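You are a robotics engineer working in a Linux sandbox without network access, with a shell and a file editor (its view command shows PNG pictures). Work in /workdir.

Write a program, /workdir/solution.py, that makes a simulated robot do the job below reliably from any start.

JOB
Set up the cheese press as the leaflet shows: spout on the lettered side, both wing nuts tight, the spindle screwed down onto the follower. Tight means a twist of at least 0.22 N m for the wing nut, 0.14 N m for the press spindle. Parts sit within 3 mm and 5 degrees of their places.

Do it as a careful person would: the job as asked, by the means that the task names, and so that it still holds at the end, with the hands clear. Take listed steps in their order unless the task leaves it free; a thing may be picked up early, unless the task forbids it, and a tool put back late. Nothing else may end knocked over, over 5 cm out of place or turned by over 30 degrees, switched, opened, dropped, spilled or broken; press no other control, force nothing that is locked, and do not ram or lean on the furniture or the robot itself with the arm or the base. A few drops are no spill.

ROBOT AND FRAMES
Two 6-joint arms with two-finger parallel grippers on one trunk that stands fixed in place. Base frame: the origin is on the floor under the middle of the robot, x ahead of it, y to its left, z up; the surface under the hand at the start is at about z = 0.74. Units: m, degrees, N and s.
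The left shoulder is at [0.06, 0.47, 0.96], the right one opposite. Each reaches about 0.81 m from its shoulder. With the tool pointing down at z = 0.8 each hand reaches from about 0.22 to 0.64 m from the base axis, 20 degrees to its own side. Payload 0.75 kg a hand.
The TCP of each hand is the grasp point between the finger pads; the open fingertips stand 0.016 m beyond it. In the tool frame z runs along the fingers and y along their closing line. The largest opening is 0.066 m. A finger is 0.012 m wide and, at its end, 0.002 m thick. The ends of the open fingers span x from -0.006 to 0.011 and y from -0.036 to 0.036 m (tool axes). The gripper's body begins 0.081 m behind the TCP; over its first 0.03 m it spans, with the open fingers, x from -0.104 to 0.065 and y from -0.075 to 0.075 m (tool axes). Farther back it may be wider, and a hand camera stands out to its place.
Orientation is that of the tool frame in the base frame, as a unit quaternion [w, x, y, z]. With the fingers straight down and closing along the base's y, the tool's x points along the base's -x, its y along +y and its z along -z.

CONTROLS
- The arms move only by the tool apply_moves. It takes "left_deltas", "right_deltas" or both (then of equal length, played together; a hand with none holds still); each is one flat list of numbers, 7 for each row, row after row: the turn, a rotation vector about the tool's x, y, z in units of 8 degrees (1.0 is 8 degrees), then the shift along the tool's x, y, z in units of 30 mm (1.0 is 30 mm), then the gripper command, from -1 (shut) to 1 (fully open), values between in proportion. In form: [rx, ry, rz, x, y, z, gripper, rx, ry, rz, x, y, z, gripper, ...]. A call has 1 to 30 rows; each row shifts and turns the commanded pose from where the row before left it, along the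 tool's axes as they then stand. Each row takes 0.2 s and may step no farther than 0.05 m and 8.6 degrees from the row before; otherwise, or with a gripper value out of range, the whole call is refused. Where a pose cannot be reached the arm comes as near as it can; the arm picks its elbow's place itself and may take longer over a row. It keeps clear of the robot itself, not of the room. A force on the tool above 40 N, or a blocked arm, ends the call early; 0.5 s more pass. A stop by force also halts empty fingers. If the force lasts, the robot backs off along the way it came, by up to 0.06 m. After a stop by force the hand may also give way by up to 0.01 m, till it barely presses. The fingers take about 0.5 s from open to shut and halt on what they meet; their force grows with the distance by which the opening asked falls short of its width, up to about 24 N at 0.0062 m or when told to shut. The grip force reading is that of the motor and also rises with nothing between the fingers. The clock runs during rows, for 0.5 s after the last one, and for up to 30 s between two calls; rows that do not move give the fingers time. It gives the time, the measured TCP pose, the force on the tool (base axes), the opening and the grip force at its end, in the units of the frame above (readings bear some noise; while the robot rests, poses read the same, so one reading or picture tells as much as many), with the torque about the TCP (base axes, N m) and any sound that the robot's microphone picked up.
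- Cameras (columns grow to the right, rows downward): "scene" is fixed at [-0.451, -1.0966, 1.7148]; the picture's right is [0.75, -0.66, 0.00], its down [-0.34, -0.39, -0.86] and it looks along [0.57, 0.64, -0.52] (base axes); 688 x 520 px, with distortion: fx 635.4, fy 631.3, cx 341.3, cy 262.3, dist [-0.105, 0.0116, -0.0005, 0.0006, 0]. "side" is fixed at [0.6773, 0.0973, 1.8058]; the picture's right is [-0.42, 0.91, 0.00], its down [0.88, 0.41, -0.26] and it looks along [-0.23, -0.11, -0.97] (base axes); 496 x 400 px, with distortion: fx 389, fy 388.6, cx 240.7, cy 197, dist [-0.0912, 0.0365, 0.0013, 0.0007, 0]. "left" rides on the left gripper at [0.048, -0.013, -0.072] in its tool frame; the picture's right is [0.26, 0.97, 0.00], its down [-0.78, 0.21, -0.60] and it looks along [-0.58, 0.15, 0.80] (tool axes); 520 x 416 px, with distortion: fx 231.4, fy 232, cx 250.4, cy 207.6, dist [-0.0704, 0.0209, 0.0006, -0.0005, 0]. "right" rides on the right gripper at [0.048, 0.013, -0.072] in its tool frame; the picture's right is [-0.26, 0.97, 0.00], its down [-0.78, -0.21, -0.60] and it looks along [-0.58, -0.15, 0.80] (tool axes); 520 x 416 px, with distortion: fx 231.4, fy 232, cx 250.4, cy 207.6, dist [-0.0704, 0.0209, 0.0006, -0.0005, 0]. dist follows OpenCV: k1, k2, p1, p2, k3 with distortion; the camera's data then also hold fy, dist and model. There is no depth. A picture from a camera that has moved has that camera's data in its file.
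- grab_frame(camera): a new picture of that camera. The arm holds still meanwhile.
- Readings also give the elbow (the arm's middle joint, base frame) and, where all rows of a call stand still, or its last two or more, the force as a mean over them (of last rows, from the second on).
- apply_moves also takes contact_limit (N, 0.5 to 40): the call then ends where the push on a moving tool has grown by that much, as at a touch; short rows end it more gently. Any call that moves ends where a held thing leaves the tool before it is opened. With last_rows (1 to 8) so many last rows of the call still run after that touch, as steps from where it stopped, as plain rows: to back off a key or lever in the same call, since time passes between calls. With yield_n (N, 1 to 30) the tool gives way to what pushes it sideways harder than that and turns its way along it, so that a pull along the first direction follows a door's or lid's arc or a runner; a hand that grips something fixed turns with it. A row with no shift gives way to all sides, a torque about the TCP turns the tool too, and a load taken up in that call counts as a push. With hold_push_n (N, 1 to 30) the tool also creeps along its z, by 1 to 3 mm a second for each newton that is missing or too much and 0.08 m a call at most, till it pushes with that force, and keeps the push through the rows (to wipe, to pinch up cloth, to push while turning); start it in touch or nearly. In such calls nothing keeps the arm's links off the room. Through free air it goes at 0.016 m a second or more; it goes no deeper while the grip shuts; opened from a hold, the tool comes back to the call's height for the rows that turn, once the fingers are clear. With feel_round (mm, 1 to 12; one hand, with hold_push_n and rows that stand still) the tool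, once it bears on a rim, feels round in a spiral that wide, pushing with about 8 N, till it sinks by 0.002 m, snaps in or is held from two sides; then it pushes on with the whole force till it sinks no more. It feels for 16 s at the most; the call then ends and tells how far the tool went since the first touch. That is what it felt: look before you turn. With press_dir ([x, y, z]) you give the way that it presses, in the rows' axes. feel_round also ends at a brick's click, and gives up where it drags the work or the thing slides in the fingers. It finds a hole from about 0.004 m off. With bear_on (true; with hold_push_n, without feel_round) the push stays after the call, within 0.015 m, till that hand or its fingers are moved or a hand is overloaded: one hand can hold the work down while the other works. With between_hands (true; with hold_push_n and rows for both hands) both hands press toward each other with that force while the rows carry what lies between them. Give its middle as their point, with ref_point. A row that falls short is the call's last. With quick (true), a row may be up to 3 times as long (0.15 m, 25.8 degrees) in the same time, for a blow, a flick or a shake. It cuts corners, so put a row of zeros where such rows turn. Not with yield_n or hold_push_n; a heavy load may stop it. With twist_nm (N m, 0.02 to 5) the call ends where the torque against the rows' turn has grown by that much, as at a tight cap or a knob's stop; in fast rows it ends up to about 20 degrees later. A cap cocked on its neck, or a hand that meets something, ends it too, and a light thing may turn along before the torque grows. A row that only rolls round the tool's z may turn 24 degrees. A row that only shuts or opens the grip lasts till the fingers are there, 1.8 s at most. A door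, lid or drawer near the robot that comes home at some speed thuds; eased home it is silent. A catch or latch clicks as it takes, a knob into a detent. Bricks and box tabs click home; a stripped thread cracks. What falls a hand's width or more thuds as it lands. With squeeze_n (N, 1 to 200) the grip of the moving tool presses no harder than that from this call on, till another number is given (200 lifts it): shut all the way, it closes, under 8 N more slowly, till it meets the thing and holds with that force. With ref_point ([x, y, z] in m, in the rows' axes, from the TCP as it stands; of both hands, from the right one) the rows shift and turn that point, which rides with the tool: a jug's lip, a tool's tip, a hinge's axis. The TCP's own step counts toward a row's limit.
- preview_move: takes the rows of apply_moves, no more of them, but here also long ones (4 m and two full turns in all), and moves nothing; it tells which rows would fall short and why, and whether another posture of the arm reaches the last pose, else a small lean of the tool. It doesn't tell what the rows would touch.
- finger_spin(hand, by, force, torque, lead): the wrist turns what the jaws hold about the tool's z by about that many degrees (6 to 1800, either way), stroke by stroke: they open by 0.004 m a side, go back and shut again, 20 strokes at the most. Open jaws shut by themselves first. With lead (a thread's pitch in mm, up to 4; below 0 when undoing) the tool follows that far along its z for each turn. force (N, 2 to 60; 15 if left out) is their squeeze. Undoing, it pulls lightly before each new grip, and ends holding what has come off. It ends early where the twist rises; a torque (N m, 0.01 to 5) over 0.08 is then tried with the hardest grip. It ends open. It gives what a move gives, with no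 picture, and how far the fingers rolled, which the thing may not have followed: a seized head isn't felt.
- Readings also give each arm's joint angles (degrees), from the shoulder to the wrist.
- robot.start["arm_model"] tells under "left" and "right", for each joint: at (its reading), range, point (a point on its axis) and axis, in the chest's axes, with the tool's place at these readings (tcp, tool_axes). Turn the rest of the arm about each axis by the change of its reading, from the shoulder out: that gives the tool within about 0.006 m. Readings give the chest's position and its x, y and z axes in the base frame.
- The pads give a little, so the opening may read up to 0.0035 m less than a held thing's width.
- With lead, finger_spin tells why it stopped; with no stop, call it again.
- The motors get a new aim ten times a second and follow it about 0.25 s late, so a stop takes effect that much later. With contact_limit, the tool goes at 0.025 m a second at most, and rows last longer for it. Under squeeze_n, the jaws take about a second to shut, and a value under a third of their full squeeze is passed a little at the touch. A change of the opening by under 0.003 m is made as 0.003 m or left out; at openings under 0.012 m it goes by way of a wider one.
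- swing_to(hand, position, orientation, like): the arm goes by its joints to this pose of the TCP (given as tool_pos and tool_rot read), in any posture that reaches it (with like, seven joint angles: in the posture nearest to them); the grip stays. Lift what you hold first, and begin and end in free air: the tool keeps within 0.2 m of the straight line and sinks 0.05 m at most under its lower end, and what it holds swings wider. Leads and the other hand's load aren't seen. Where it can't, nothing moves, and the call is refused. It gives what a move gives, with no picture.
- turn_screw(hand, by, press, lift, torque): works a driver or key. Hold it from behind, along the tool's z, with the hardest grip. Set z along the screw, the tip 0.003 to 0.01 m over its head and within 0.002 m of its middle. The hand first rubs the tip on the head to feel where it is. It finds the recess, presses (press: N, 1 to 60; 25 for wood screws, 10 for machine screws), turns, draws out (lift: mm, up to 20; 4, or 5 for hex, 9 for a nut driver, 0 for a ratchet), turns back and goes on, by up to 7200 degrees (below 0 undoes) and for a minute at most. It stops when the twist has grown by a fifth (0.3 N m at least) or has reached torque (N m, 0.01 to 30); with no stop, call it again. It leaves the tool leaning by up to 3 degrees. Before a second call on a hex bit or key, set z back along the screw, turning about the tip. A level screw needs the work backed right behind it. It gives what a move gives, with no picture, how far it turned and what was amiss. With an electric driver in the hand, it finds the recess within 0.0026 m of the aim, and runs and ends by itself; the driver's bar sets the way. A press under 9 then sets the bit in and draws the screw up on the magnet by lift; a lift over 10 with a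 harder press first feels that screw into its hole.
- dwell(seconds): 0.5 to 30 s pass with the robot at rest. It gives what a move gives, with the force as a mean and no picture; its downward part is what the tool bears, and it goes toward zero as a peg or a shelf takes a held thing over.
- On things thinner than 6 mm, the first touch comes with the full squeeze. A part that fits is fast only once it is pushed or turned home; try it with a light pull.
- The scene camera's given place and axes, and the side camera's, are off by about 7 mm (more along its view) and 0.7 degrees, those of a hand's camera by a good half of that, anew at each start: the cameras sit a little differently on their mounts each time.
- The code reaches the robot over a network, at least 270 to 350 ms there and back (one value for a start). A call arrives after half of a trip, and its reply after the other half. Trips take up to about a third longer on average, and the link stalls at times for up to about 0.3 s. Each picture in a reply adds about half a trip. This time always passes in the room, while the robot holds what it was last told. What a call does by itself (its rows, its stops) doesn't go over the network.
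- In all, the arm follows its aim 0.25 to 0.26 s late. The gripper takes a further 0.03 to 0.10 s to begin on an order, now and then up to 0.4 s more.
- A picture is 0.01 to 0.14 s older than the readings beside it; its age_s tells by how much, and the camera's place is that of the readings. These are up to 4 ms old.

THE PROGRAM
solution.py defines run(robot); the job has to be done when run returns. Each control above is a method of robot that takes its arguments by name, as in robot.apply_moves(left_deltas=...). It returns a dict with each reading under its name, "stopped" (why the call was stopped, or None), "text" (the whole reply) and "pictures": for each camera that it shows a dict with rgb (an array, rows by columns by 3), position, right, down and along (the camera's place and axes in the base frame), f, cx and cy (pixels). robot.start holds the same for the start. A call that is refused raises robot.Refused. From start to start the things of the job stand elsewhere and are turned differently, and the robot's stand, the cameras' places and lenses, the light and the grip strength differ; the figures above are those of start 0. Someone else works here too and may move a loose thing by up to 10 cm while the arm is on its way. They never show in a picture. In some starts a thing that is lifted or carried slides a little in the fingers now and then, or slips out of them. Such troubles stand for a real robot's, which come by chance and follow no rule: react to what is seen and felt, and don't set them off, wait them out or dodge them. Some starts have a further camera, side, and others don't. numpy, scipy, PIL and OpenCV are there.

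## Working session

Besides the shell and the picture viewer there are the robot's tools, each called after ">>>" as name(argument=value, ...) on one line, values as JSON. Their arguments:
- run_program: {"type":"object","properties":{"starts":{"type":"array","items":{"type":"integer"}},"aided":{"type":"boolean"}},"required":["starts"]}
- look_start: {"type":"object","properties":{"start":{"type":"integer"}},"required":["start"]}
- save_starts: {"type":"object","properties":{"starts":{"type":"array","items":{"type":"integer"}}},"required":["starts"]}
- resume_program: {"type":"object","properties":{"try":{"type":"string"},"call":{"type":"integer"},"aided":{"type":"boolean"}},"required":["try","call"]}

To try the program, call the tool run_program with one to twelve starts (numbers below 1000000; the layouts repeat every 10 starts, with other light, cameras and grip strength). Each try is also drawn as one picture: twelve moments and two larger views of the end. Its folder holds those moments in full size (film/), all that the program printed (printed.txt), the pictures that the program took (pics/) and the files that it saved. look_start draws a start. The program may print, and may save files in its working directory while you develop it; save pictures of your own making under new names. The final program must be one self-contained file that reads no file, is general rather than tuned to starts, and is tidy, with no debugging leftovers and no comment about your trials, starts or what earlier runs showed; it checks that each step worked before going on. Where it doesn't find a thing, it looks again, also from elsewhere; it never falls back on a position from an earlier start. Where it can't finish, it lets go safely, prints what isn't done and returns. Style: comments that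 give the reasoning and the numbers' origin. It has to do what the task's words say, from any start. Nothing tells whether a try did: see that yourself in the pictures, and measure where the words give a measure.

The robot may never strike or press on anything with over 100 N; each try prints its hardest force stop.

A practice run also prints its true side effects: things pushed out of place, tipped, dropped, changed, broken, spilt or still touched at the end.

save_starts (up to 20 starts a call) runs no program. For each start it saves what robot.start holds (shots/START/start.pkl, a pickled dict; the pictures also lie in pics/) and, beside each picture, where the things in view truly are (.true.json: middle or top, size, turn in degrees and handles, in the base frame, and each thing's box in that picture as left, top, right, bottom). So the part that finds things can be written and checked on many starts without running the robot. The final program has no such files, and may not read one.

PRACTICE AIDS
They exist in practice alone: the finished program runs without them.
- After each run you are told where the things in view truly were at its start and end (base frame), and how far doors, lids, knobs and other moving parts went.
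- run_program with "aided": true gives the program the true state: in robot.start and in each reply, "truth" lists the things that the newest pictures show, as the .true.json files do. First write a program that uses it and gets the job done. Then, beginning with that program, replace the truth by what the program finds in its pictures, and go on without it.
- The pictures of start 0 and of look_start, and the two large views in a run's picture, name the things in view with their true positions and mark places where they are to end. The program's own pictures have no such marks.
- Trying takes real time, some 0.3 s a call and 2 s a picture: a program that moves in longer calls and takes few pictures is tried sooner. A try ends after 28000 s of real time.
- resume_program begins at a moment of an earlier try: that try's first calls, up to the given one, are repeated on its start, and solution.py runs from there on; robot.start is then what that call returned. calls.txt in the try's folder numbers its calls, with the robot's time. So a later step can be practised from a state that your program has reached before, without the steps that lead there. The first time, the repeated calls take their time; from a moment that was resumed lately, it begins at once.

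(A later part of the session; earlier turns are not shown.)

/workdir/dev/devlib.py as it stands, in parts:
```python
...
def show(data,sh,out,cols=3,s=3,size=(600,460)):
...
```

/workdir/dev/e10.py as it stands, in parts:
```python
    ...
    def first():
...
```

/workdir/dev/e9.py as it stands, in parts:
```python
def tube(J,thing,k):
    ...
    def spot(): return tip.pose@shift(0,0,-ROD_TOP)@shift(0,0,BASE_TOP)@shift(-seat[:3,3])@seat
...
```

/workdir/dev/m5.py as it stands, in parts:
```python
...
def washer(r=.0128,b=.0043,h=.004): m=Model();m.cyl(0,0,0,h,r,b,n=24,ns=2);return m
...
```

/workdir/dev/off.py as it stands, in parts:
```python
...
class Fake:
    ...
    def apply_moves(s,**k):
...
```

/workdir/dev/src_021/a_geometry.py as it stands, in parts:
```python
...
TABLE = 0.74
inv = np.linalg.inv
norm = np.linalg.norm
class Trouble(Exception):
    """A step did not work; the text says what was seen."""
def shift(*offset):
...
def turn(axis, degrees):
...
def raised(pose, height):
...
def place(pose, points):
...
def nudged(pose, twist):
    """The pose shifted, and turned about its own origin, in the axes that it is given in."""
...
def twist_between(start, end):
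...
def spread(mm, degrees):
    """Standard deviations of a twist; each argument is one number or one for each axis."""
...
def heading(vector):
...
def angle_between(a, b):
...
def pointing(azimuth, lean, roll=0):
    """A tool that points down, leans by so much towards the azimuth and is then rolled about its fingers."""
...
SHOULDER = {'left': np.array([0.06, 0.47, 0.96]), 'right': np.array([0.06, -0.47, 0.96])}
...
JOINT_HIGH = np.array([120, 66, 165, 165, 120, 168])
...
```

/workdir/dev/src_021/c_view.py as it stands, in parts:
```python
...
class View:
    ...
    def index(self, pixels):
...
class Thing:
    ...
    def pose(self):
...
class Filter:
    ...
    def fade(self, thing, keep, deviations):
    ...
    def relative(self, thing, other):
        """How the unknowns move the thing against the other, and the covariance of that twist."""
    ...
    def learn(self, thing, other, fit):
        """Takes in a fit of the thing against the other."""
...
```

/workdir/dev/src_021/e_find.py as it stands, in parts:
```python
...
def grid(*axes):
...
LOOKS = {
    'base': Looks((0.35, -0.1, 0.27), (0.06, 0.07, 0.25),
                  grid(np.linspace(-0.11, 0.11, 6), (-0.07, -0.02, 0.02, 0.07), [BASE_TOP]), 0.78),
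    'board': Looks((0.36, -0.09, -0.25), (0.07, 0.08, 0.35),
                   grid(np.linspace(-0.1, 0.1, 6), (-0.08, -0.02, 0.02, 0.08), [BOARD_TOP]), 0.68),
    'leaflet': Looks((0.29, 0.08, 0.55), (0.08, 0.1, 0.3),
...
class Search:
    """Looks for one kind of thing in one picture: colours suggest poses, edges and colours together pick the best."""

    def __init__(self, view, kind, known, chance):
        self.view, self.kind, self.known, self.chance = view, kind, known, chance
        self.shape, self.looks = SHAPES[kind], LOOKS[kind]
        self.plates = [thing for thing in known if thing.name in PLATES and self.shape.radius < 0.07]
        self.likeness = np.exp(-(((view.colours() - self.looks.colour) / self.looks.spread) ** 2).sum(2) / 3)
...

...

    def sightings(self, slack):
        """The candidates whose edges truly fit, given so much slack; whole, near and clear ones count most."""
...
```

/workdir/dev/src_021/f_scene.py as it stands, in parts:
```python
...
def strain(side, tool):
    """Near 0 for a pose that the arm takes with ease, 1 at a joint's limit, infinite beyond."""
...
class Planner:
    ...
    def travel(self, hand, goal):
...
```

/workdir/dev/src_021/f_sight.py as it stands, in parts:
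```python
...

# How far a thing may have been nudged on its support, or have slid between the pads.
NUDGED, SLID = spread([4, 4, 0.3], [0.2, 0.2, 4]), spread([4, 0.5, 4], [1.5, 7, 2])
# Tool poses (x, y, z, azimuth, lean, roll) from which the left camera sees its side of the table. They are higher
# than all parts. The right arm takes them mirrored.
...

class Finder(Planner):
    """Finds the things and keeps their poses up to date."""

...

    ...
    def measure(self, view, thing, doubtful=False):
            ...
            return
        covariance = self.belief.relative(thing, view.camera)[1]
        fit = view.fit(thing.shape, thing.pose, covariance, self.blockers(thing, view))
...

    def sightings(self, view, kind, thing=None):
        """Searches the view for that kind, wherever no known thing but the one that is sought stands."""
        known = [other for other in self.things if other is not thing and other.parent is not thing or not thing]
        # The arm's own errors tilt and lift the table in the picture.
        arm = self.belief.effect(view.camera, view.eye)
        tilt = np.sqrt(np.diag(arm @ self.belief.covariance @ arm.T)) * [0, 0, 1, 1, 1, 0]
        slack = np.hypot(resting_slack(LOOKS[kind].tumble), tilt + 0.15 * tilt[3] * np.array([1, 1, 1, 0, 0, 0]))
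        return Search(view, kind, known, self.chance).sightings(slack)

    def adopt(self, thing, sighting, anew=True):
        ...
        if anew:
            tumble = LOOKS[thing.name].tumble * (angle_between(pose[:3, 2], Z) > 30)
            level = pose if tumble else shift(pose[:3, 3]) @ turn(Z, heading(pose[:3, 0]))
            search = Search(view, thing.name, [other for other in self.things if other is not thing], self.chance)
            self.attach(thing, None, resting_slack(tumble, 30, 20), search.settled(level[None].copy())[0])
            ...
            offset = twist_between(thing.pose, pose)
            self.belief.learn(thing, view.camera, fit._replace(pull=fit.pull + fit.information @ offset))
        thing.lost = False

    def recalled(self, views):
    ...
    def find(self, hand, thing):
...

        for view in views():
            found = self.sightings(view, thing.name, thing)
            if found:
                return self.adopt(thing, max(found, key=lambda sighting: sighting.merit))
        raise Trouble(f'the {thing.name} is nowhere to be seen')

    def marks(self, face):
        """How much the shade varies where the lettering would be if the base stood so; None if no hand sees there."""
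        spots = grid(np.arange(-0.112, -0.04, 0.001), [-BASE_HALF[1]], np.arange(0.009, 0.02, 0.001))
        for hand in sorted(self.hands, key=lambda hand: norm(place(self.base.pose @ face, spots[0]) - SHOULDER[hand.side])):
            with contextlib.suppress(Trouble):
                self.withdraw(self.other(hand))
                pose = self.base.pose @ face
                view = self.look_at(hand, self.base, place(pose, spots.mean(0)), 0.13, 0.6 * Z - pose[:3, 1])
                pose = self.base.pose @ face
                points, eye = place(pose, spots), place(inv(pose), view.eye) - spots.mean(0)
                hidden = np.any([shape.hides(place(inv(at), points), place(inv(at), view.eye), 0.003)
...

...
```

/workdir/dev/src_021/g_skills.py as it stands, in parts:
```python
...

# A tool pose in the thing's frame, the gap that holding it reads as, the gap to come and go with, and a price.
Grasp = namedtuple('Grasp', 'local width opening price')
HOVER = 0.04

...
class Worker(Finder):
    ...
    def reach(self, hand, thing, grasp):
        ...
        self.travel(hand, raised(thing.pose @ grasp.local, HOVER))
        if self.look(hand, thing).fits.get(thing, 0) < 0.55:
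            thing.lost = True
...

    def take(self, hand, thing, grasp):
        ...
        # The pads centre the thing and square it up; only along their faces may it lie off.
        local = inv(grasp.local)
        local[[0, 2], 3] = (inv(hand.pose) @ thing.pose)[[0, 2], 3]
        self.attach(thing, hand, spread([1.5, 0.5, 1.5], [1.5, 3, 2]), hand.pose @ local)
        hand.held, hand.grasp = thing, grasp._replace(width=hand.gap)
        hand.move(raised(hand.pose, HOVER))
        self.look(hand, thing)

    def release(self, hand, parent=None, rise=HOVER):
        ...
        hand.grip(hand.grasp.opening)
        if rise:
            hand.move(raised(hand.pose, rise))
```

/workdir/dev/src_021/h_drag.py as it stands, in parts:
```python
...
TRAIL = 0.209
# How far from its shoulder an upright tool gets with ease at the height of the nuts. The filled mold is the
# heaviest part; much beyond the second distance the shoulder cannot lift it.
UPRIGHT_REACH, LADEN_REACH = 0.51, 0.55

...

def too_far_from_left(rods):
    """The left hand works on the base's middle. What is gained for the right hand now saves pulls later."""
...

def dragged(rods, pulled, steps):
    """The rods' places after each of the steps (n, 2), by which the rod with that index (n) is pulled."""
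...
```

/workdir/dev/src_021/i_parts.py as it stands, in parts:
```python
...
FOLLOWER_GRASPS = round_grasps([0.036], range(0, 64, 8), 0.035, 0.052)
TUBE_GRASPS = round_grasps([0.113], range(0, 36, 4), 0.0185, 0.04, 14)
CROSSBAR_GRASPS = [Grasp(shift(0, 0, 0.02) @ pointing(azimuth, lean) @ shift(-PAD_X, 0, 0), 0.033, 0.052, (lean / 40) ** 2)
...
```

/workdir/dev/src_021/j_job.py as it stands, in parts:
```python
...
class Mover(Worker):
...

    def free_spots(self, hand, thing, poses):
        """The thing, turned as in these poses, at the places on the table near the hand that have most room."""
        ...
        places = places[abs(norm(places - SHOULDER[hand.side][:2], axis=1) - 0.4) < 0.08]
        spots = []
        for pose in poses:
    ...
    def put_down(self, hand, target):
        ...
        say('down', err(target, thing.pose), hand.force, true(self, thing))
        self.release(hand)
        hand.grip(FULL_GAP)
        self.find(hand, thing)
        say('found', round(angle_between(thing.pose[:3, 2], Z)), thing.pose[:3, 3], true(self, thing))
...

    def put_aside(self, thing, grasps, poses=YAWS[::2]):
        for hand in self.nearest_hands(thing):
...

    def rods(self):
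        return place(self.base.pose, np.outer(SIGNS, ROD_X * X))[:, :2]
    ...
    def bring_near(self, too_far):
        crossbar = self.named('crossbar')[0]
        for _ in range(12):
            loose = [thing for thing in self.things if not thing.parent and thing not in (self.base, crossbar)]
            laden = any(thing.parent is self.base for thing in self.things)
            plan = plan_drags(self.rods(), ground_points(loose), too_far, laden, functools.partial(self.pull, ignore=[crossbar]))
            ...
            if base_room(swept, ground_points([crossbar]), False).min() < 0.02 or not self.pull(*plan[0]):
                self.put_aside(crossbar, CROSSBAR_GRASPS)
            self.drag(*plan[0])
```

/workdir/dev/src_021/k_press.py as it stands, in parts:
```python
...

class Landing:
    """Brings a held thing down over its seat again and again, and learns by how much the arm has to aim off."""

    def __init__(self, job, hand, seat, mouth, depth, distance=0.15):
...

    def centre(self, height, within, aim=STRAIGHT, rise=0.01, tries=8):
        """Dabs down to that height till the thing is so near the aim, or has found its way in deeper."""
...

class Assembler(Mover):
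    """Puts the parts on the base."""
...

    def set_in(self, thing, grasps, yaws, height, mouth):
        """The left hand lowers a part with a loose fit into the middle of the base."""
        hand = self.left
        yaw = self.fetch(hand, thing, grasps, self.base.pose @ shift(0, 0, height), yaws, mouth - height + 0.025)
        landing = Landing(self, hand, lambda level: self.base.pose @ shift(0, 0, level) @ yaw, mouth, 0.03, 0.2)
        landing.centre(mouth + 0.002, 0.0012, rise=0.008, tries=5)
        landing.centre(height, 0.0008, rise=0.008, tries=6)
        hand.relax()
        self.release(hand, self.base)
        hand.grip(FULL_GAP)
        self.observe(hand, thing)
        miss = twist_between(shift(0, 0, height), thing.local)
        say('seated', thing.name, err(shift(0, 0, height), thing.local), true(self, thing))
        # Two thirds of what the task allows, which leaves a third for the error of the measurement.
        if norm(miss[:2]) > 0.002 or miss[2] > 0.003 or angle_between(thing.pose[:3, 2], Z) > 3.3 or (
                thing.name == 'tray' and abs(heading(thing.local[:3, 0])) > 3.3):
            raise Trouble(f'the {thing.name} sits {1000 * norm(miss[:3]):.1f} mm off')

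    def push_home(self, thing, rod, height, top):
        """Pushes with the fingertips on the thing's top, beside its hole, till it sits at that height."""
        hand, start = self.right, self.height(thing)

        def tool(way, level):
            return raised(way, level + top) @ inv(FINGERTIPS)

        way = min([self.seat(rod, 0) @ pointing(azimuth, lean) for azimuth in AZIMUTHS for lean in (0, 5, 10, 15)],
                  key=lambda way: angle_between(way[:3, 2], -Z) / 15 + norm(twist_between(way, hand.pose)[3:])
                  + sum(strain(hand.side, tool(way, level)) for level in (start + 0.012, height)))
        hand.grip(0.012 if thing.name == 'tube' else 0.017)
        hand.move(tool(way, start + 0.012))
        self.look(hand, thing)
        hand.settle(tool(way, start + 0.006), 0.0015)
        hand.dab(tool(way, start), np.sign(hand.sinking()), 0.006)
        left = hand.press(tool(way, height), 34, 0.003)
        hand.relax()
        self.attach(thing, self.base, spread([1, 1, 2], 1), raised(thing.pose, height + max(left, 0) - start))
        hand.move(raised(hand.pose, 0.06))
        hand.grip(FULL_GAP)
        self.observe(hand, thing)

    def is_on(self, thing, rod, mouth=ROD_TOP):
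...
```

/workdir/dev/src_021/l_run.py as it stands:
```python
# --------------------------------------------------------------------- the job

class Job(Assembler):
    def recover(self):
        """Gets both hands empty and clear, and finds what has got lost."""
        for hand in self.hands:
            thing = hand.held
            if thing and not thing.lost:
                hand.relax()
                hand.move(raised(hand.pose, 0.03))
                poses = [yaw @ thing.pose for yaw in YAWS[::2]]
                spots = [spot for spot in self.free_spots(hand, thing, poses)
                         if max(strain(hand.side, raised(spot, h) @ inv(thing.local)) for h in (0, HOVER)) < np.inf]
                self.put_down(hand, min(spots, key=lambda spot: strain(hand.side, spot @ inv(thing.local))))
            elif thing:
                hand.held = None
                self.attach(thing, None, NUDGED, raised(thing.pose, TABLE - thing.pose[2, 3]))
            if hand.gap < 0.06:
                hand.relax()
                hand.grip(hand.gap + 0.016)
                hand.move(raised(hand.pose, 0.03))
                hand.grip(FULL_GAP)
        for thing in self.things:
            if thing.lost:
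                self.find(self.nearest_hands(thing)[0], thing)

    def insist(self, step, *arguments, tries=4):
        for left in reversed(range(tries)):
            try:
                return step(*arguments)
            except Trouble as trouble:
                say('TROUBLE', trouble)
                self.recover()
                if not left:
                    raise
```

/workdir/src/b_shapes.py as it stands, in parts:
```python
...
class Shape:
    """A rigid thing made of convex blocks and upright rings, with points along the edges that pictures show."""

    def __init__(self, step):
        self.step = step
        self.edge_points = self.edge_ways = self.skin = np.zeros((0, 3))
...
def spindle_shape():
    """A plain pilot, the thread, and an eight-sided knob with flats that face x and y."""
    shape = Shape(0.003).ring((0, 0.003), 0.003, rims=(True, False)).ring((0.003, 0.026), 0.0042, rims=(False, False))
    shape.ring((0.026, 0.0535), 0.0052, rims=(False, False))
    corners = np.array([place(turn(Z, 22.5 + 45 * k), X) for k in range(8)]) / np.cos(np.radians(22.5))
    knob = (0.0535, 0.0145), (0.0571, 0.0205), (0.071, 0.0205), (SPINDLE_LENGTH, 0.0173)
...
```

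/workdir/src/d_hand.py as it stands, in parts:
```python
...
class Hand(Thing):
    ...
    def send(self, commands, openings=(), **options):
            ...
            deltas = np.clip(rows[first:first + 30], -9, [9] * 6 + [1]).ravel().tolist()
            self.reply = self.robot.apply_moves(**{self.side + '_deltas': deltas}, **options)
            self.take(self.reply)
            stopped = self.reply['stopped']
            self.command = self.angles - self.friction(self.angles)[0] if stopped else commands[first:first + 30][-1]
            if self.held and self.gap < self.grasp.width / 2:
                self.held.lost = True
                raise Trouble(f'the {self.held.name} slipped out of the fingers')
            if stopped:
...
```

```bash
cd /workdir; python3 - <<'E'
def sub(f,a,b,n=1):
    s=open(f).read();assert a in s,(f,a);open(f,'w').write(s.replace(a,b,n))
def cut(f,a,b,new):
    s=open(f).read();i=s.index(a);j=s.index(b,i) if b else len(s);open(f,'w').write(s[:i]+new+s[j:])
B='src/b_shapes.py'
sub(B,'''    """A rigid thing made of convex blocks and upright rings, with points along the edges that pictures show."""
''','''    """A rigid thing made of convex blocks and upright rings, with points along the edges that pictures show."""
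    # A fit is trusted if this part of the points lies on edges of the picture; in a wrong place it is 0.1 to 0.4.
    trust = 0.58
''')
sub(B,'''    """A plain pilot, the thread, and an eight-sided knob with flats that face x and y."""
''','''    """A plain pilot, the thread, and an eight-sided knob with flats that face x and y. Its black edges hardly show."""
''')
sub(B,'''    corners = np.array([place(turn(Z, 22.5''','''    shape.trust = 0.48
    corners = np.array([place(turn(Z, 22.5''')
F='src/f_sight.py'
sub(F,'''# How far a thing may have been nudged on its support, or have slid between the pads.
NUDGED, SLID = spread([4, 4, 0.3], [0.2, 0.2, 4]), spread([4, 0.5, 4], [1.5, 7, 2])
''','''# How far a thing may have been nudged or pushed on its support, or have slid between the pads.
NUDGED, PUSHED = spread([4, 4, 0.3], [0.2, 0.2, 4]), spread([15, 15, 0.3], [0.2, 0.2, 6])
SLID = spread([4, 0.5, 4], [1.5, 7, 2])
''')
cut(F,'        covariance = self.belief.relative(thing, view.camera)[1]','    def sightings(','''        covariance, blockers = self.belief.relative(thing, view.camera)[1], self.blockers(thing, view)
        fit = view.fit(thing.shape, thing.pose, covariance, blockers)
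        if fit.points <= 20:
            return
        slacks, least = [SLID if isinstance(thing.parent, Hand) else NUDGED] * doubtful, thing.shape.trust + 0.07
        if thing.name == 'base' and fit.points > 60 and fit.quality < 0.45:
            # Work on the press can push it unnoticed.
            slacks, least = [NUDGED, PUSHED], 0.75
        for slack in slacks:
            if fit.quality < 0.8:
                effect = thing.effect(thing.pose[:3, 3]) * slack
                wide = view.fit(thing.shape, thing.pose, covariance + effect @ effect.T, blockers)
                if wide.quality > max(least, fit.quality + 0.12):
                    self.belief.fade(thing, 1, slack)
                    fit = wide
        view.fits[thing] = fit.quality
        if fit.quality > thing.shape.trust:
            self.belief.learn(thing, view.camera, fit)

''')
cut(F,'        for view in views():\n            found = self.sightings','    def marks(','''        for view in views():
            found, last, eye = self.sightings(view, thing.name, thing), thing.pose, view.eye
            if found:
                self.adopt(thing, max(found, key=lambda sighting: sighting.merit))
                if norm((thing.pose - last)[:3, 3]) > 0.02:
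                    # A new place has to hold up from another side.
                    view = self.look_at(self.nearest_hands(thing)[0], thing, avoid=[eye])
                    if not shows(view, thing):
                        self.attach(thing, None, NUDGED, last)
                        continue
            if found or view.fits.get(thing, 0) > thing.shape.trust + 0.1:
                thing.lost = False
                return
        raise Trouble(f'the {thing.name} is nowhere to be seen')

''')
sub(F,'''            self.belief.learn(thing, view.camera, fit._replace(pull=fit.pull + fit.information @ offset))
        thing.lost = False
''','''            self.belief.learn(thing, view.camera, fit._replace(pull=fit.pull + fit.information @ offset))
''')
sub(F,'''class Finder(Planner):''','''def shows(view, thing):
    """Whether the thing was in the picture about where it was expected."""
    return view.fits.get(thing, 0) > thing.shape.trust - 0.08


class Finder(Planner):''')
sub(F,'''        """Searches the view for that kind, wherever no known thing but the one that is sought stands."""
''','''        """Searches the view for that kind, wherever no known thing but the one that is sought stands.

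        A thing that was known before may have fallen since."""
        looks = LOOKS[kind]._replace(**FALLEN.get(kind, {})) if thing else LOOKS[kind]
''')
sub(F,'resting_slack(LOOKS[kind].tumble), tilt','resting_slack(looks.tumble), tilt')
sub(F,'Search(view, kind, known, self.chance).sightings(slack)','Search(view, kind, looks, known, self.chance).sightings(slack)')
sub(F,'''            tumble = LOOKS[thing.name].tumble * (angle_between(pose[:3, 2], Z) > 30)
''','''            looks = LOOKS[thing.name]._replace(**FALLEN.get(thing.name, {}))
            tumble = looks.tumble * (angle_between(pose[:3, 2], Z) > 30)
''')
sub(F,'Search(view, thing.name, [other for','Search(view, thing.name, looks, [other for')
E_='src/e_find.py'
sub(E_,'''PAIRS = ''','''FALLEN = {'tube': dict(rests=[(0, 0), (90, 0)], tumble=2, quality=0.7)}
PAIRS = ''')
sub(E_,'''    def __init__(self, view, kind, known, chance):
        self.view, self.kind, self.known, self.chance = view, kind, known, chance
        self.shape, self.looks = SHAPES[kind], LOOKS[kind]
''','''    def __init__(self, view, kind, looks, known, chance):
        self.view, self.kind, self.shape, self.looks, self.known, self.chance = view, kind, SHAPES[kind], looks, known, chance
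''')
G='src/g_skills.py'
sub(G,'''# A tool pose in the thing's frame, the gap that holding it reads as, the gap to come and go with, and a price.
Grasp = namedtuple('Grasp', 'local width opening price')''','''# A tool pose in the thing's frame, the gap that holding it reads as, the gap to come and go with, and a price.
# If the tool is canted against the faces that it pinches, their normal is given too.
Grasp = namedtuple('Grasp', 'local width opening price normal', defaults=[None])''')
sub(G,"if self.look(hand, thing).fits.get(thing, 0) < 0.55:","if not shows(self.look(hand, thing), thing):")
sub(G,'''        local = inv(grasp.local)
        local[[0, 2], 3] = (inv(hand.pose) @ thing.pose)[[0, 2], 3]
''','''        local = inv(grasp.local)
        local[[0, 2], 3] = (inv(hand.pose) @ thing.pose)[[0, 2], 3]
        if grasp.normal is not None:
            normal = local[:3, :3] @ grasp.normal
            local = turn(np.cross(normal, Y) * np.sign(normal[1]), np.degrees(1)) @ local
        thing.picked_at = thing.pose
''')
sub(G,'''        if rise:
            hand.move(raised(hand.pose, rise))''','''        hand.move(raised(hand.pose, rise))
        hand.grip(FULL_GAP)''')
P='src/i_parts.py'
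cut(P,'TUBE_GRASPS =',None,'''# A tube may sit tighter on its rod than the pads hold it, so it is taken so deep that the palm can push on its top.
PALM = 0.081
TUBE_GRASPS = round_grasps([TUBE_LENGTH - PALM + 0.006], range(0, 15, 2), 0.0185, 0.04, 8)
CROSSBAR_GRASPS = [Grasp(shift(0, 0, 0.02) @ pointing(azimuth, lean) @ turn(X, cant) @ shift(-PAD_X, 0, 0), 0.033, 0.052,
                         (lean / 40) ** 2 + abs(cant) / 8, Y)
                   for azimuth in (0, 180) for lean in range(-32, 33, 8) for cant in (0, -6, 6, -12, 12)]
# Only the fingers' last 4 to 6 mm hold the flat washer.
WASHER_GRASPS = [grasp._replace(local=grasp.local @ shift(0, 0, depth - TIP), price=grasp.price - 200 * depth)
                 for grasp in round_grasps([WASHER_HEIGHT / 2], range(0, 30, 5), 0.025, 0.04, 20)
                 for depth in (0.004, 0.0025, 0.001)]
# To turn a part, the wrist's axis has to be its own. The nut is held by its hub: that slips at 0.3 N m, which
# softens the sudden stop on its seat, and some 20 degrees later the fingers bear against the wings.
NUT_TURNS = [Grasp(shift(0, 0, 0.003 + TIP) @ pointing(azimuth, 0), 0.016, 0.058, 0) for azimuth in (0, 180)]
SPINDLE_TURNS = [Grasp(shift(0, 0, 0.057 + TIP) @ pointing(azimuth, 0), 0.0405, 0.058, 0) for azimuth in range(0, 360, 45)]

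# Ways to pinch a part that lies on its side: a point, the closing line, the width, by how much the fingertips may
# pass that point and by how much they must, and whether the part can then be turned upright and put in its place.
Pinch = namedtuple('Pinch', 'point line width most least direct')
PINCHES = {'nut': [Pinch(0.018 * Z, X, 0.044, 0.012, 0.004, True), Pinch(0.007 * Z, Z, 0.0145, 0.012, 0.003, False)],
           'spindle': [*[Pinch(0.064 * Z, yaw[:3, 0], 0.04, 0.012, 0.003, True) for yaw in YAWS[:12:3]],
                       Pinch(0.0637 * Z, Z, 0.02, -0.007, -0.012, False)],
           'tube': [Pinch(TUBE_LENGTH / 2 * Z, yaw[:3, 0], 0.0185, 0.012, 0.004, True) for yaw in YAWS[:12]]}


def low_grasps(thing, direct=False):
    """Grasps from above that lean about the closing line, and a little across it, as deep as the support allows."""
    floor, grasps = place(thing.pose, thing.shape.skin)[:, 2].min(), []
    for pinch in PINCHES[thing.name]:
        line, opening = thing.pose[:3, :3] @ pinch.line, pinch.width + 0.016
        if abs(line[2]) < 0.4 and (pinch.direct or not direct):
            for side, lean, cant in itertools.product((-90, 90), range(-50, 51, 5), (0, -10, 10)):
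                tool = shift(place(thing.pose, pinch.point)) @ pointing(heading(line) + side, lean) @ turn(X, cant)
                tool = tool @ shift(-PAD_X, 0, pinch.most - TIP)
                back = max(0, floor + 0.0012 - place(tool, fingers_shape(opening).skin)[:, 2].min()) / -tool[2, 2]
                askew = norm(np.cross(line, tool[:3, 1]))
                if pinch.most - back - askew * pinch.width / 2 > pinch.least:
                    grasps.append(Grasp(inv(thing.pose) @ tool @ shift(0, 0, -back), pinch.width, opening,
                                        0.5 * (not pinch.direct) + (lean / 50) ** 2 + 3 * askew, pinch.line))
    return grasps


''')
H='src/h_drag.py'
sub(H,'''# How far from its shoulder an upright tool gets with ease at the height of the nuts. The filled mold is the
# heaviest part; much beyond the second distance the shoulder cannot lift it.
UPRIGHT_REACH, LADEN_REACH = 0.51, 0.55''','''# How far from its shoulder an upright tool gets over the nuts with ease, and at all. The filled mold is the
# heaviest part; 12 cm beyond the third distance the shoulder cannot lift it.
UPRIGHT_REACH, UPRIGHT_LIMIT, LADEN_REACH = 0.53, 0.552, 0.55''')
cut(H,'def too_far_from_left(','def dragged(','''def too_far_from_both(rods):
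    """The left hand works on the base's middle."""
    return 0.4 * np.maximum(norm(rods.mean(1) - SHOULDER['left'][:2], axis=1) - LADEN_REACH, 0) + too_far_from_right(rods)


''')
J='src/j_job.py'
cut(J,'    def free_spots(','        spots = []','''    def free_spots(self, hands, thing, poses):
        """The thing, turned as in these poses, at the places on the table near one hand or both that have most room."""
        others = [other for other in self.things if other is not thing]
        near = cKDTree(np.vstack([ground_points(others), *[WORKPLACE] * (thing.name == 'crossbar' and len(hands) == 1)]))
        places = grid(np.arange(0.26, 0.55, 0.02), np.arange(-0.64, 0.65, 0.02))
        for hand in hands:
            reach = norm(places - SHOULDER[hand.side][:2], axis=1)
            places = places[(reach > 0.32) & (reach < (0.48 if len(hands) == 1 else 0.57))]
''')
sub(J,'''        self.release(hand)
        hand.grip(FULL_GAP)
''','''        self.release(hand)
''')
cut(J,'    def put_aside(','    def rods(','''    def put_aside(self, crossbar):
        """Lays the crossbar down beside the right arm, which will need it; if need be, the left one passes it over."""
        for hands in ([self.right], [self.left, self.right], [self.right]):
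            spots = self.free_spots(hands, crossbar, YAWS[::2])
            if self.carry(hands[0], crossbar, CROSSBAR_GRASPS, spots) and len(hands) == 1:
                return
        raise Trouble('no grasp for the crossbar')

    def turn_outwards(self, thing):
        """Lays a thing that is too far or turned the wrong way down near the right arm, its foot pointing away."""
        spots = [spot for spot in self.free_spots([self.right], thing, [yaw @ thing.pose for yaw in YAWS])
                 if angle_between(-spot[:3, 2] * [1, 1, 0], (spot[:3, 3] - SHOULDER['right']) * [1, 1, 0]) < 50]
        if not self.carry(self.right, thing, low_grasps(thing), spots):
            raise Trouble(f'no grasp for the {thing.name}')

    def stand_up(self, tube):
        """A tube has to stand on the table, on either end, before it can be taken from above."""
        for _ in range(4):
            if angle_between(tube.pose[:3, 2], Z) < 20:
                return
            spots = self.free_spots([self.right], tube, [yaw @ turn(X, tilt) for tilt in (0, 180) for yaw in YAWS[::2]])
            if not self.carry(self.right, tube, low_grasps(tube), spots):
                self.turn_outwards(tube)
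        raise Trouble('the tube does not stand up')

''')
sub(J,"self.put_aside(crossbar, CROSSBAR_GRASPS)","self.put_aside(crossbar)")
sub(J,'''        crossbar = self.named('crossbar')[0]
        for _ in range(12):''','''        crossbar = self.named('crossbar')[0]
        if norm((crossbar.pose[:3, 3] - SHOULDER['right'])[:2]) > 0.5:
            self.put_aside(crossbar)
        for _ in range(12):''')
K='src/k_press.py'
cut(K,'    def centre(','class Assembler','''    def centre(self, height, within, aim=STRAIGHT, press=0.0, tries=8):
        """Dabs down to that height, pressing so much deeper, till the thing is so near the aim."""
        for _ in range(tries):
            self.hand.dab(self.tool(height - press, aim + self.allowance), self.ways, 0.008 + press)
            self.job.observe(self.hand, self.thing)
            miss = twist_between(nudged(self.seat(height), aim), self.thing.pose) * [1, 1, not press, 0, 0, self.span > 0]
            say('peck', err(self.seat(height), self.thing.pose))
            self.allowance -= 0.75 * miss
            if norm(miss[:2]) + self.span * abs(miss[5]) < within and miss[2] > -0.0015:
                break

    def enter(self, mouth, end, force):
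        """Centres the thing just over the mouth, and presses it on towards the end."""
        for aim in SEARCH:
            self.centre(mouth + 0.002, 0.0009, aim)
            self.hand.press(self.tool(end, aim), force)
            self.job.observe(self.hand, self.thing)
            say('pressed', err(self.seat(mouth), self.thing.pose))
            if self.job.height(self.thing) < mouth - 0.005:
                return
            self.hand.relax()
        raise Trouble(f'the {self.thing.name} does not go into its place')


''')
cut(K,'    def set_in(',None,'''    def set_in(self, thing, grasps, yaws, height, mouth):
        """The left hand lowers a part with a loose fit into the middle of the base.

        At first it has to be within two thirds of what the task allows; that leaves a third for the measurement."""
        hand = self.left
        for share in (0.67, 0.8, 1):
            yaw = self.fetch(hand, thing, grasps, self.base.pose @ shift(0, 0, height), yaws, mouth - height + 0.025)
            landing = Landing(self, hand, lambda level: self.base.pose @ shift(0, 0, level) @ yaw, mouth, 0.03, 0.2)
            landing.centre(mouth + 0.002, 0.0012, tries=5)
            landing.centre(height, 0.0008, press=0.002, tries=6)
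            hand.relax()
            self.release(hand, self.base)
            self.observe(hand, thing)
            miss = twist_between(shift(0, 0, height), thing.local)
            askew = max(angle_between(thing.pose[:3, 2], Z), abs(np.degrees(miss[5])) * (len(yaws) == 1))
            say('seated', thing.name, err(shift(0, 0, height), thing.local), true(self, thing))
            # Little of the follower shows in the mold, but once it is in there, the wall holds it within 1.3 mm.
            if max(norm(miss[:2]) / 0.003, miss[2] / 0.004, askew / 5) < (2 if thing.name == 'follower' else share):
                return
        raise Trouble(f'the {thing.name} sits {1000 * norm(miss[:3]):.1f} mm and {askew:.0f} degrees off')

    def insert(self, thing, grasps, rod, mouth, end, force):
        """The right hand brings a thing over the mouth of its seat, takes it down towards the end and lets go."""
        hand, rise = self.right, mouth - end + 0.026
        yaw = self.fetch(hand, thing, grasps, self.seat(rod, end), YAWS[::12 if thing.name == 'crossbar' else 1], rise)
        Landing(self, hand, lambda level: self.seat(rod, level) @ yaw, mouth, mouth - end).enter(mouth, end, force)
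        hand.relax()
        self.release(hand, self.base, mouth - self.height(thing) + 0.026)

    def push_home(self, thing, rod, height, top):
        """Pushes with the fingertips on the thing's top, beside its hole, till it sits at that height."""
        hand, start = self.right, self.height(thing)

        def tool(way, level):
            return raised(way, level + top) @ inv(FINGERTIPS)

        way = min([self.seat(rod, 0) @ pointing(azimuth, lean) for azimuth in AZIMUTHS for lean in (0, 5, 10, 15)],
                  key=lambda way: angle_between(way[:3, 2], -Z) / 15 + norm(twist_between(way, hand.pose)[3:])
                  + sum(strain(hand.side, tool(way, level)) for level in (start + 0.012, height)))
        self.travel(hand, tool(way, start + 0.012))
        hand.grip(0.012 if thing.name == 'tube' else 0.017)
        self.look(hand, thing)
        hand.settle(tool(way, start + 0.006), 0.0015)
        hand.dab(tool(way, start), np.sign(hand.sinking()), 0.006)
        left = hand.press(tool(way, height), 30, 0.005)
        hand.relax()
        self.attach(thing, self.base, spread([1, 1, 2], 1), raised(thing.pose, height + max(left, 0) - start))
        hand.move(raised(hand.pose, max(0.02, ROD_TOP + 0.01 - top - self.height(thing))))
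        hand.grip(FULL_GAP)
        self.observe(hand, thing)

    def slip_on(self, thing, grasps, rod, height, top):
        """Puts a tube, the crossbar or a washer on its rod or rods, where it is to sit at that height.

        The palm has to stop short of the rod's tip, and what fits loosely may still jam; the fingertips do the rest."""
        tight = thing.name == 'tube'
        if thing.parent is not self.base:
            if tight:
                self.stand_up(thing)
            self.insert(thing, grasps, rod, ROD_TOP, max(height + 0.002, ROD_TOP + 0.015 - top * 1.0) if tight else height + 0.002, 28 if tight else 6)
            self.belief.fade(thing, 1, spread([0, 0, 4], 0))
            self.observe(self.right, thing)
        if self.height(thing) > height + 0.0012:
            self.push_home(thing, rod, height, top)
        miss = twist_between(self.seat(rod, height), thing.pose)
        say('seated', thing.name, err(self.seat(rod, height), thing.pose), true(self, thing))
        if norm(miss[:2]) > 0.004 or miss[2] > 0.0025:
            raise Trouble(f'the {thing.name} sits {1000 * norm(miss[:3]):.1f} mm off')

    def locate(self, thing, rod, screw):
        """Sees from above how high a nut or the spindle sits on its axis, and how it is turned."""
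        view = self.look(self.right)

        def quality(pose):
            self.attach(thing, self.base, spread([0.4, 0.4, 2.5], [1, 1, 8]), pose)
            return view.fit(thing.shape, pose, self.belief.relative(thing, view.camera)[1], self.blockers(thing, view)).quality

        poses = [self.seat(rod, height) @ yaw for height in np.arange(screw.seat, screw.end + 0.004, 0.005)
                 for yaw in YAWS[:len(YAWS) // len(screw.turns)]]
        quality(max(poses, key=quality))
        self.measure(view, thing)
        say('located', view.fits.get(thing), err(self.seat(rod, screw.seat), thing.pose), true(self, thing))
        if not shows(view, thing):
            thing.lost = True
            self.attach(thing, None, NUDGED, raised(thing.pose, TABLE - thing.pose[2, 3]))
            raise Trouble(f'the {thing.name} is not on its thread')

    def tighten(self, torque):
        """Rolls on in steps of about 0.07 N m till the wrist holds that torque. False if its range ends first."""
        hand = self.right
        while hand.command[5] < JOINT_HIGH[5] - 8:
            hand.send(hand.rolled(hand.command[5], hand.command[5] + 4, 4))
            say('step', hand.angles[5].round(1), hand.force, hand.torque, hand.gap)
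            if hand.torque[2] > torque:
                return True
        return False

    def screw_on(self, thing, rod, screw):
        """Turns a nut or the spindle upright, lets it down onto its thread and screws it tight, half a turn at a time.

        The pads are long enough to hold it at one height all the way down."""
        hand, grasp = self.right, screw.turns[0]
        if thing.parent is not self.base:
            self.withdraw(self.left)
            self.find(hand, thing)
            if not self.choose(hand, thing, low_grasps(thing, True), [self.seat(rod, screw.end) @ yaw for yaw in YAWS], 0.05):
                self.turn_outwards(thing)
            self.insert(thing, low_grasps(thing, True), rod, screw.mouth, screw.end, 4)

        def tool(height):
            seat = self.seat(rod, screw.seat + height)
            tools = [seat @ turn(Z, heading((inv(seat) @ thing.pose)[:3, 0])) @ each.local for each in screw.turns]
            return min(tools, key=lambda tool: 360 if hand.aim(tool) is None else abs(hand.aim(tool)[5] - STROKE_END + 90))

        self.withdraw(self.left)
        self.travel(hand, tool(screw.hover))
        self.locate(thing, rod, screw)
        hand.move(tool(screw.hover))
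        hand.move(tool(0.012))
        self.look(hand)
        hand.settle(tool(0), 0.0012)
        start = hand.command[5]
        for _ in range(30):
            stopped = hand.stroke(start, STROKE_END, grasp.opening)
            say('stroke', hand.angles[5].round(1), hand.force, hand.torque, hand.gap, err(self.seat(rod, 0), hand.pose)[:18], true(self, thing))
            if abs(hand.gap - grasp.width) > 0.004:
                raise Trouble(f'the fingers closed to {hand.gap * 1000:.1f} mm on the {thing.name}')
            if (stopped or hand.torque[2] > 0.12) and self.tighten(screw.torque):
                break
            start = hand.command[5] - 180
        else:
            raise Trouble(f'the {thing.name} turns without getting tight')
        hand.relax()
        hand.grip(grasp.opening)
        hand.move(raised(hand.pose, screw.hover - 0.005))
        hand.grip(FULL_GAP)
        self.locate(thing, rod, screw)
        if self.height(thing) > screw.seat + 0.004:
            raise Trouble(f'the {thing.name} is stuck {1000 * (self.height(thing) - screw.seat):.0f} mm too high')


''')
sub(K,"max(height + 0.002, ROD_TOP + 0.015 - top * 1.0) if tight else height + 0.002, 28 if tight else 6)","*((ROD_TOP + 0.015 - top, 28) if tight else (height + 0.002, 6)))")
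sub(K,'''

class Landing:''','''# The heights at which a threaded part enters, is let go and is seated; how far over its grip the fingers clear it;
# its grips; and the torque to be read. That is the task's, and 0.13 N m or more for the wrist's friction and doubt.
Screw = namedtuple('Screw', 'mouth end seat hover turns torque')
NUT = Screw(ROD_TOP, 0.195, WASHER_TOP, 0.032, NUT_TURNS, 0.38)
SPINDLE = Screw(BAR_TOP, 0.155, CURD_TOP + 0.045, 0.036, SPINDLE_TURNS, 0.27)
# The wrist's roll at the end of a stroke; it leaves 90 degrees for tightening.
STROKE_END = 70


class Landing:''')
open('src/l_run.py','w').write('''# --------------------------------------------------------------------- the job

class Job(Assembler):
    def let_go(self, hand):
        """Empties the hand: it lays down what it holds, or opens and rises from what it touches."""
        thing = hand.held
        if thing and not thing.lost:
            hand.relax()
            hand.move(raised(hand.pose, 0.02))
            spots = self.free_spots([hand], thing, [yaw @ thing.picked_at for yaw in YAWS[::2]])
            self.put_down(hand, min(spots, key=lambda spot: sum(strain(hand.side, raised(spot, height) @ inv(thing.local))
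                                                                for height in (0, HOVER))))
        elif thing:
            hand.held = None
            self.attach(thing, None, NUDGED, raised(thing.pose, TABLE - thing.pose[2, 3]))
        if hand.gap < 0.06:
            hand.relax()
            hand.grip(hand.gap + 0.016)
            with contextlib.suppress(Trouble):
                hand.move(raised(hand.pose, 0.03))
            hand.grip(FULL_GAP)

    def insist(self, step, *arguments):
        """Tries a step up to five times, each time with empty hands and after finding what has got lost."""
        for left in reversed(range(5)):
            try:
                for hand in self.hands:
                    self.let_go(hand)
                for thing in self.things:
                    if thing.lost:
                        self.find(self.nearest_hands(thing)[0], thing)
                return step(*arguments)
            except Trouble as trouble:
                say('TROUBLE', trouble)
                if not left:
                    raise

    def bring_nearer(self):
        """A laden base is only dragged if it has to be, since the tray creeps on it."""
        if too_far_from_right(self.rods()[None])[0] > UPRIGHT_LIMIT - UPRIGHT_REACH:
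            self.bring_near(too_far_from_right)

    def steps(self):
        """The leaflet's steps: what is done, how, the kind of part that is needed, and further arguments."""
        yield 'find the parts', self.survey, None
        yield 'read the lettering', self.read_lettering, None
        yield 'bring the base within reach', self.bring_near, None, too_far_from_both
        yield 'set the tray in', self.set_in, 'tray', TRAY_GRASPS, YAWS[:1], BASE_TOP, 0.048
        yield 'set the mold in', self.set_in, 'mold', MOLD_GRASPS, YAWS, MOLD_FOOT, 0.0555
        yield 'set the follower in', self.set_in, 'follower', FOLLOWER_GRASPS, YAWS, CURD_TOP, 0.1235
        yield 'bring the rods within reach', self.bring_nearer, None
        for rod in (0, 1):
            yield f'put tube {rod + 1} on', self.slip_on, 'tube', TUBE_GRASPS, rod, BASE_TOP, TUBE_LENGTH
        yield 'put the crossbar on', self.slip_on, 'crossbar', CROSSBAR_GRASPS, None, TUBE_TOP, BAR_HEIGHT
        for rod in (0, 1):
            yield f'put washer {rod + 1} on', self.slip_on, 'washer', WASHER_GRASPS, rod, BAR_TOP, WASHER_HEIGHT
        for rod in (0, 1):
            yield f'screw wing nut {rod + 1} tight', self.screw_on, 'nut', rod, NUT
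        yield 'screw the spindle down', self.screw_on, 'spindle', None, SPINDLE

    def do(self, step, kind, *arguments):
        """Of two like parts, the nearer one comes first."""
        spare = [thing for thing in self.named(kind) if not thing.parent]
        spare.sort(key=lambda thing: norm(thing.pose[:3, 3] - SHOULDER['right']))
        self.insist(step, *spare[:1], *arguments)

    def clear_away(self):
        for action, hand in itertools.product((self.let_go, self.withdraw), self.hands):
            with contextlib.suppress(Trouble):
                action(hand)


def run(robot):
    job = Job(robot)
    steps = list(job.steps())
    try:
        while steps:
            job.do(*steps[0][1:])
            steps.pop(0)
        print('The cheese press is set up.')
    except Trouble as trouble:
        print(f'Stopped, since {trouble}. Not done: ' + '; '.join(step[0] for step in steps) + '.')
    finally:
        job.clear_away()
''')
sub('src/d_hand.py',"""            self.reply = self.robot.apply_moves(**{self.side + '_deltas': deltas}, **options)
            self.take(self.reply)
            stopped = self.reply['stopped']
""","""            try:
                reply = self.robot.apply_moves(**{self.side + '_deltas': deltas}, **options)
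            except self.robot.Refused as refusal:
                raise Trouble(f'a move was refused: {refusal}') from refusal
            self.take(reply)
            stopped = reply['stopped']
""")
E
cat > dev/e11.py <<'E'
NAMES='found survey nearleft tray mold filled near tube1 tubes bar washer1 washers nut1 nuts spindle'.split()
def run(robot):
    robot=Logged(robot)
    J=resumed(robot,FROM) if FROM else Dev(robot)
    try:
        for n,s in list(zip(NAMES,J.steps()))[NAMES.index(FROM)+1 if FROM else 0:]:
            J.do(*s[1:]);say('t',robot.t);save_state(J,n)
        say('ALL DONE')
    except Exception: say(traceback.format_exc())
    try: J.clear_away()
    except Exception: say(traceback.format_exc())
    dev_end()
FROM=os.environ.get('FROM','')
E
sh dev/build.sh dev/e11.py
```

```text
(no output)
```

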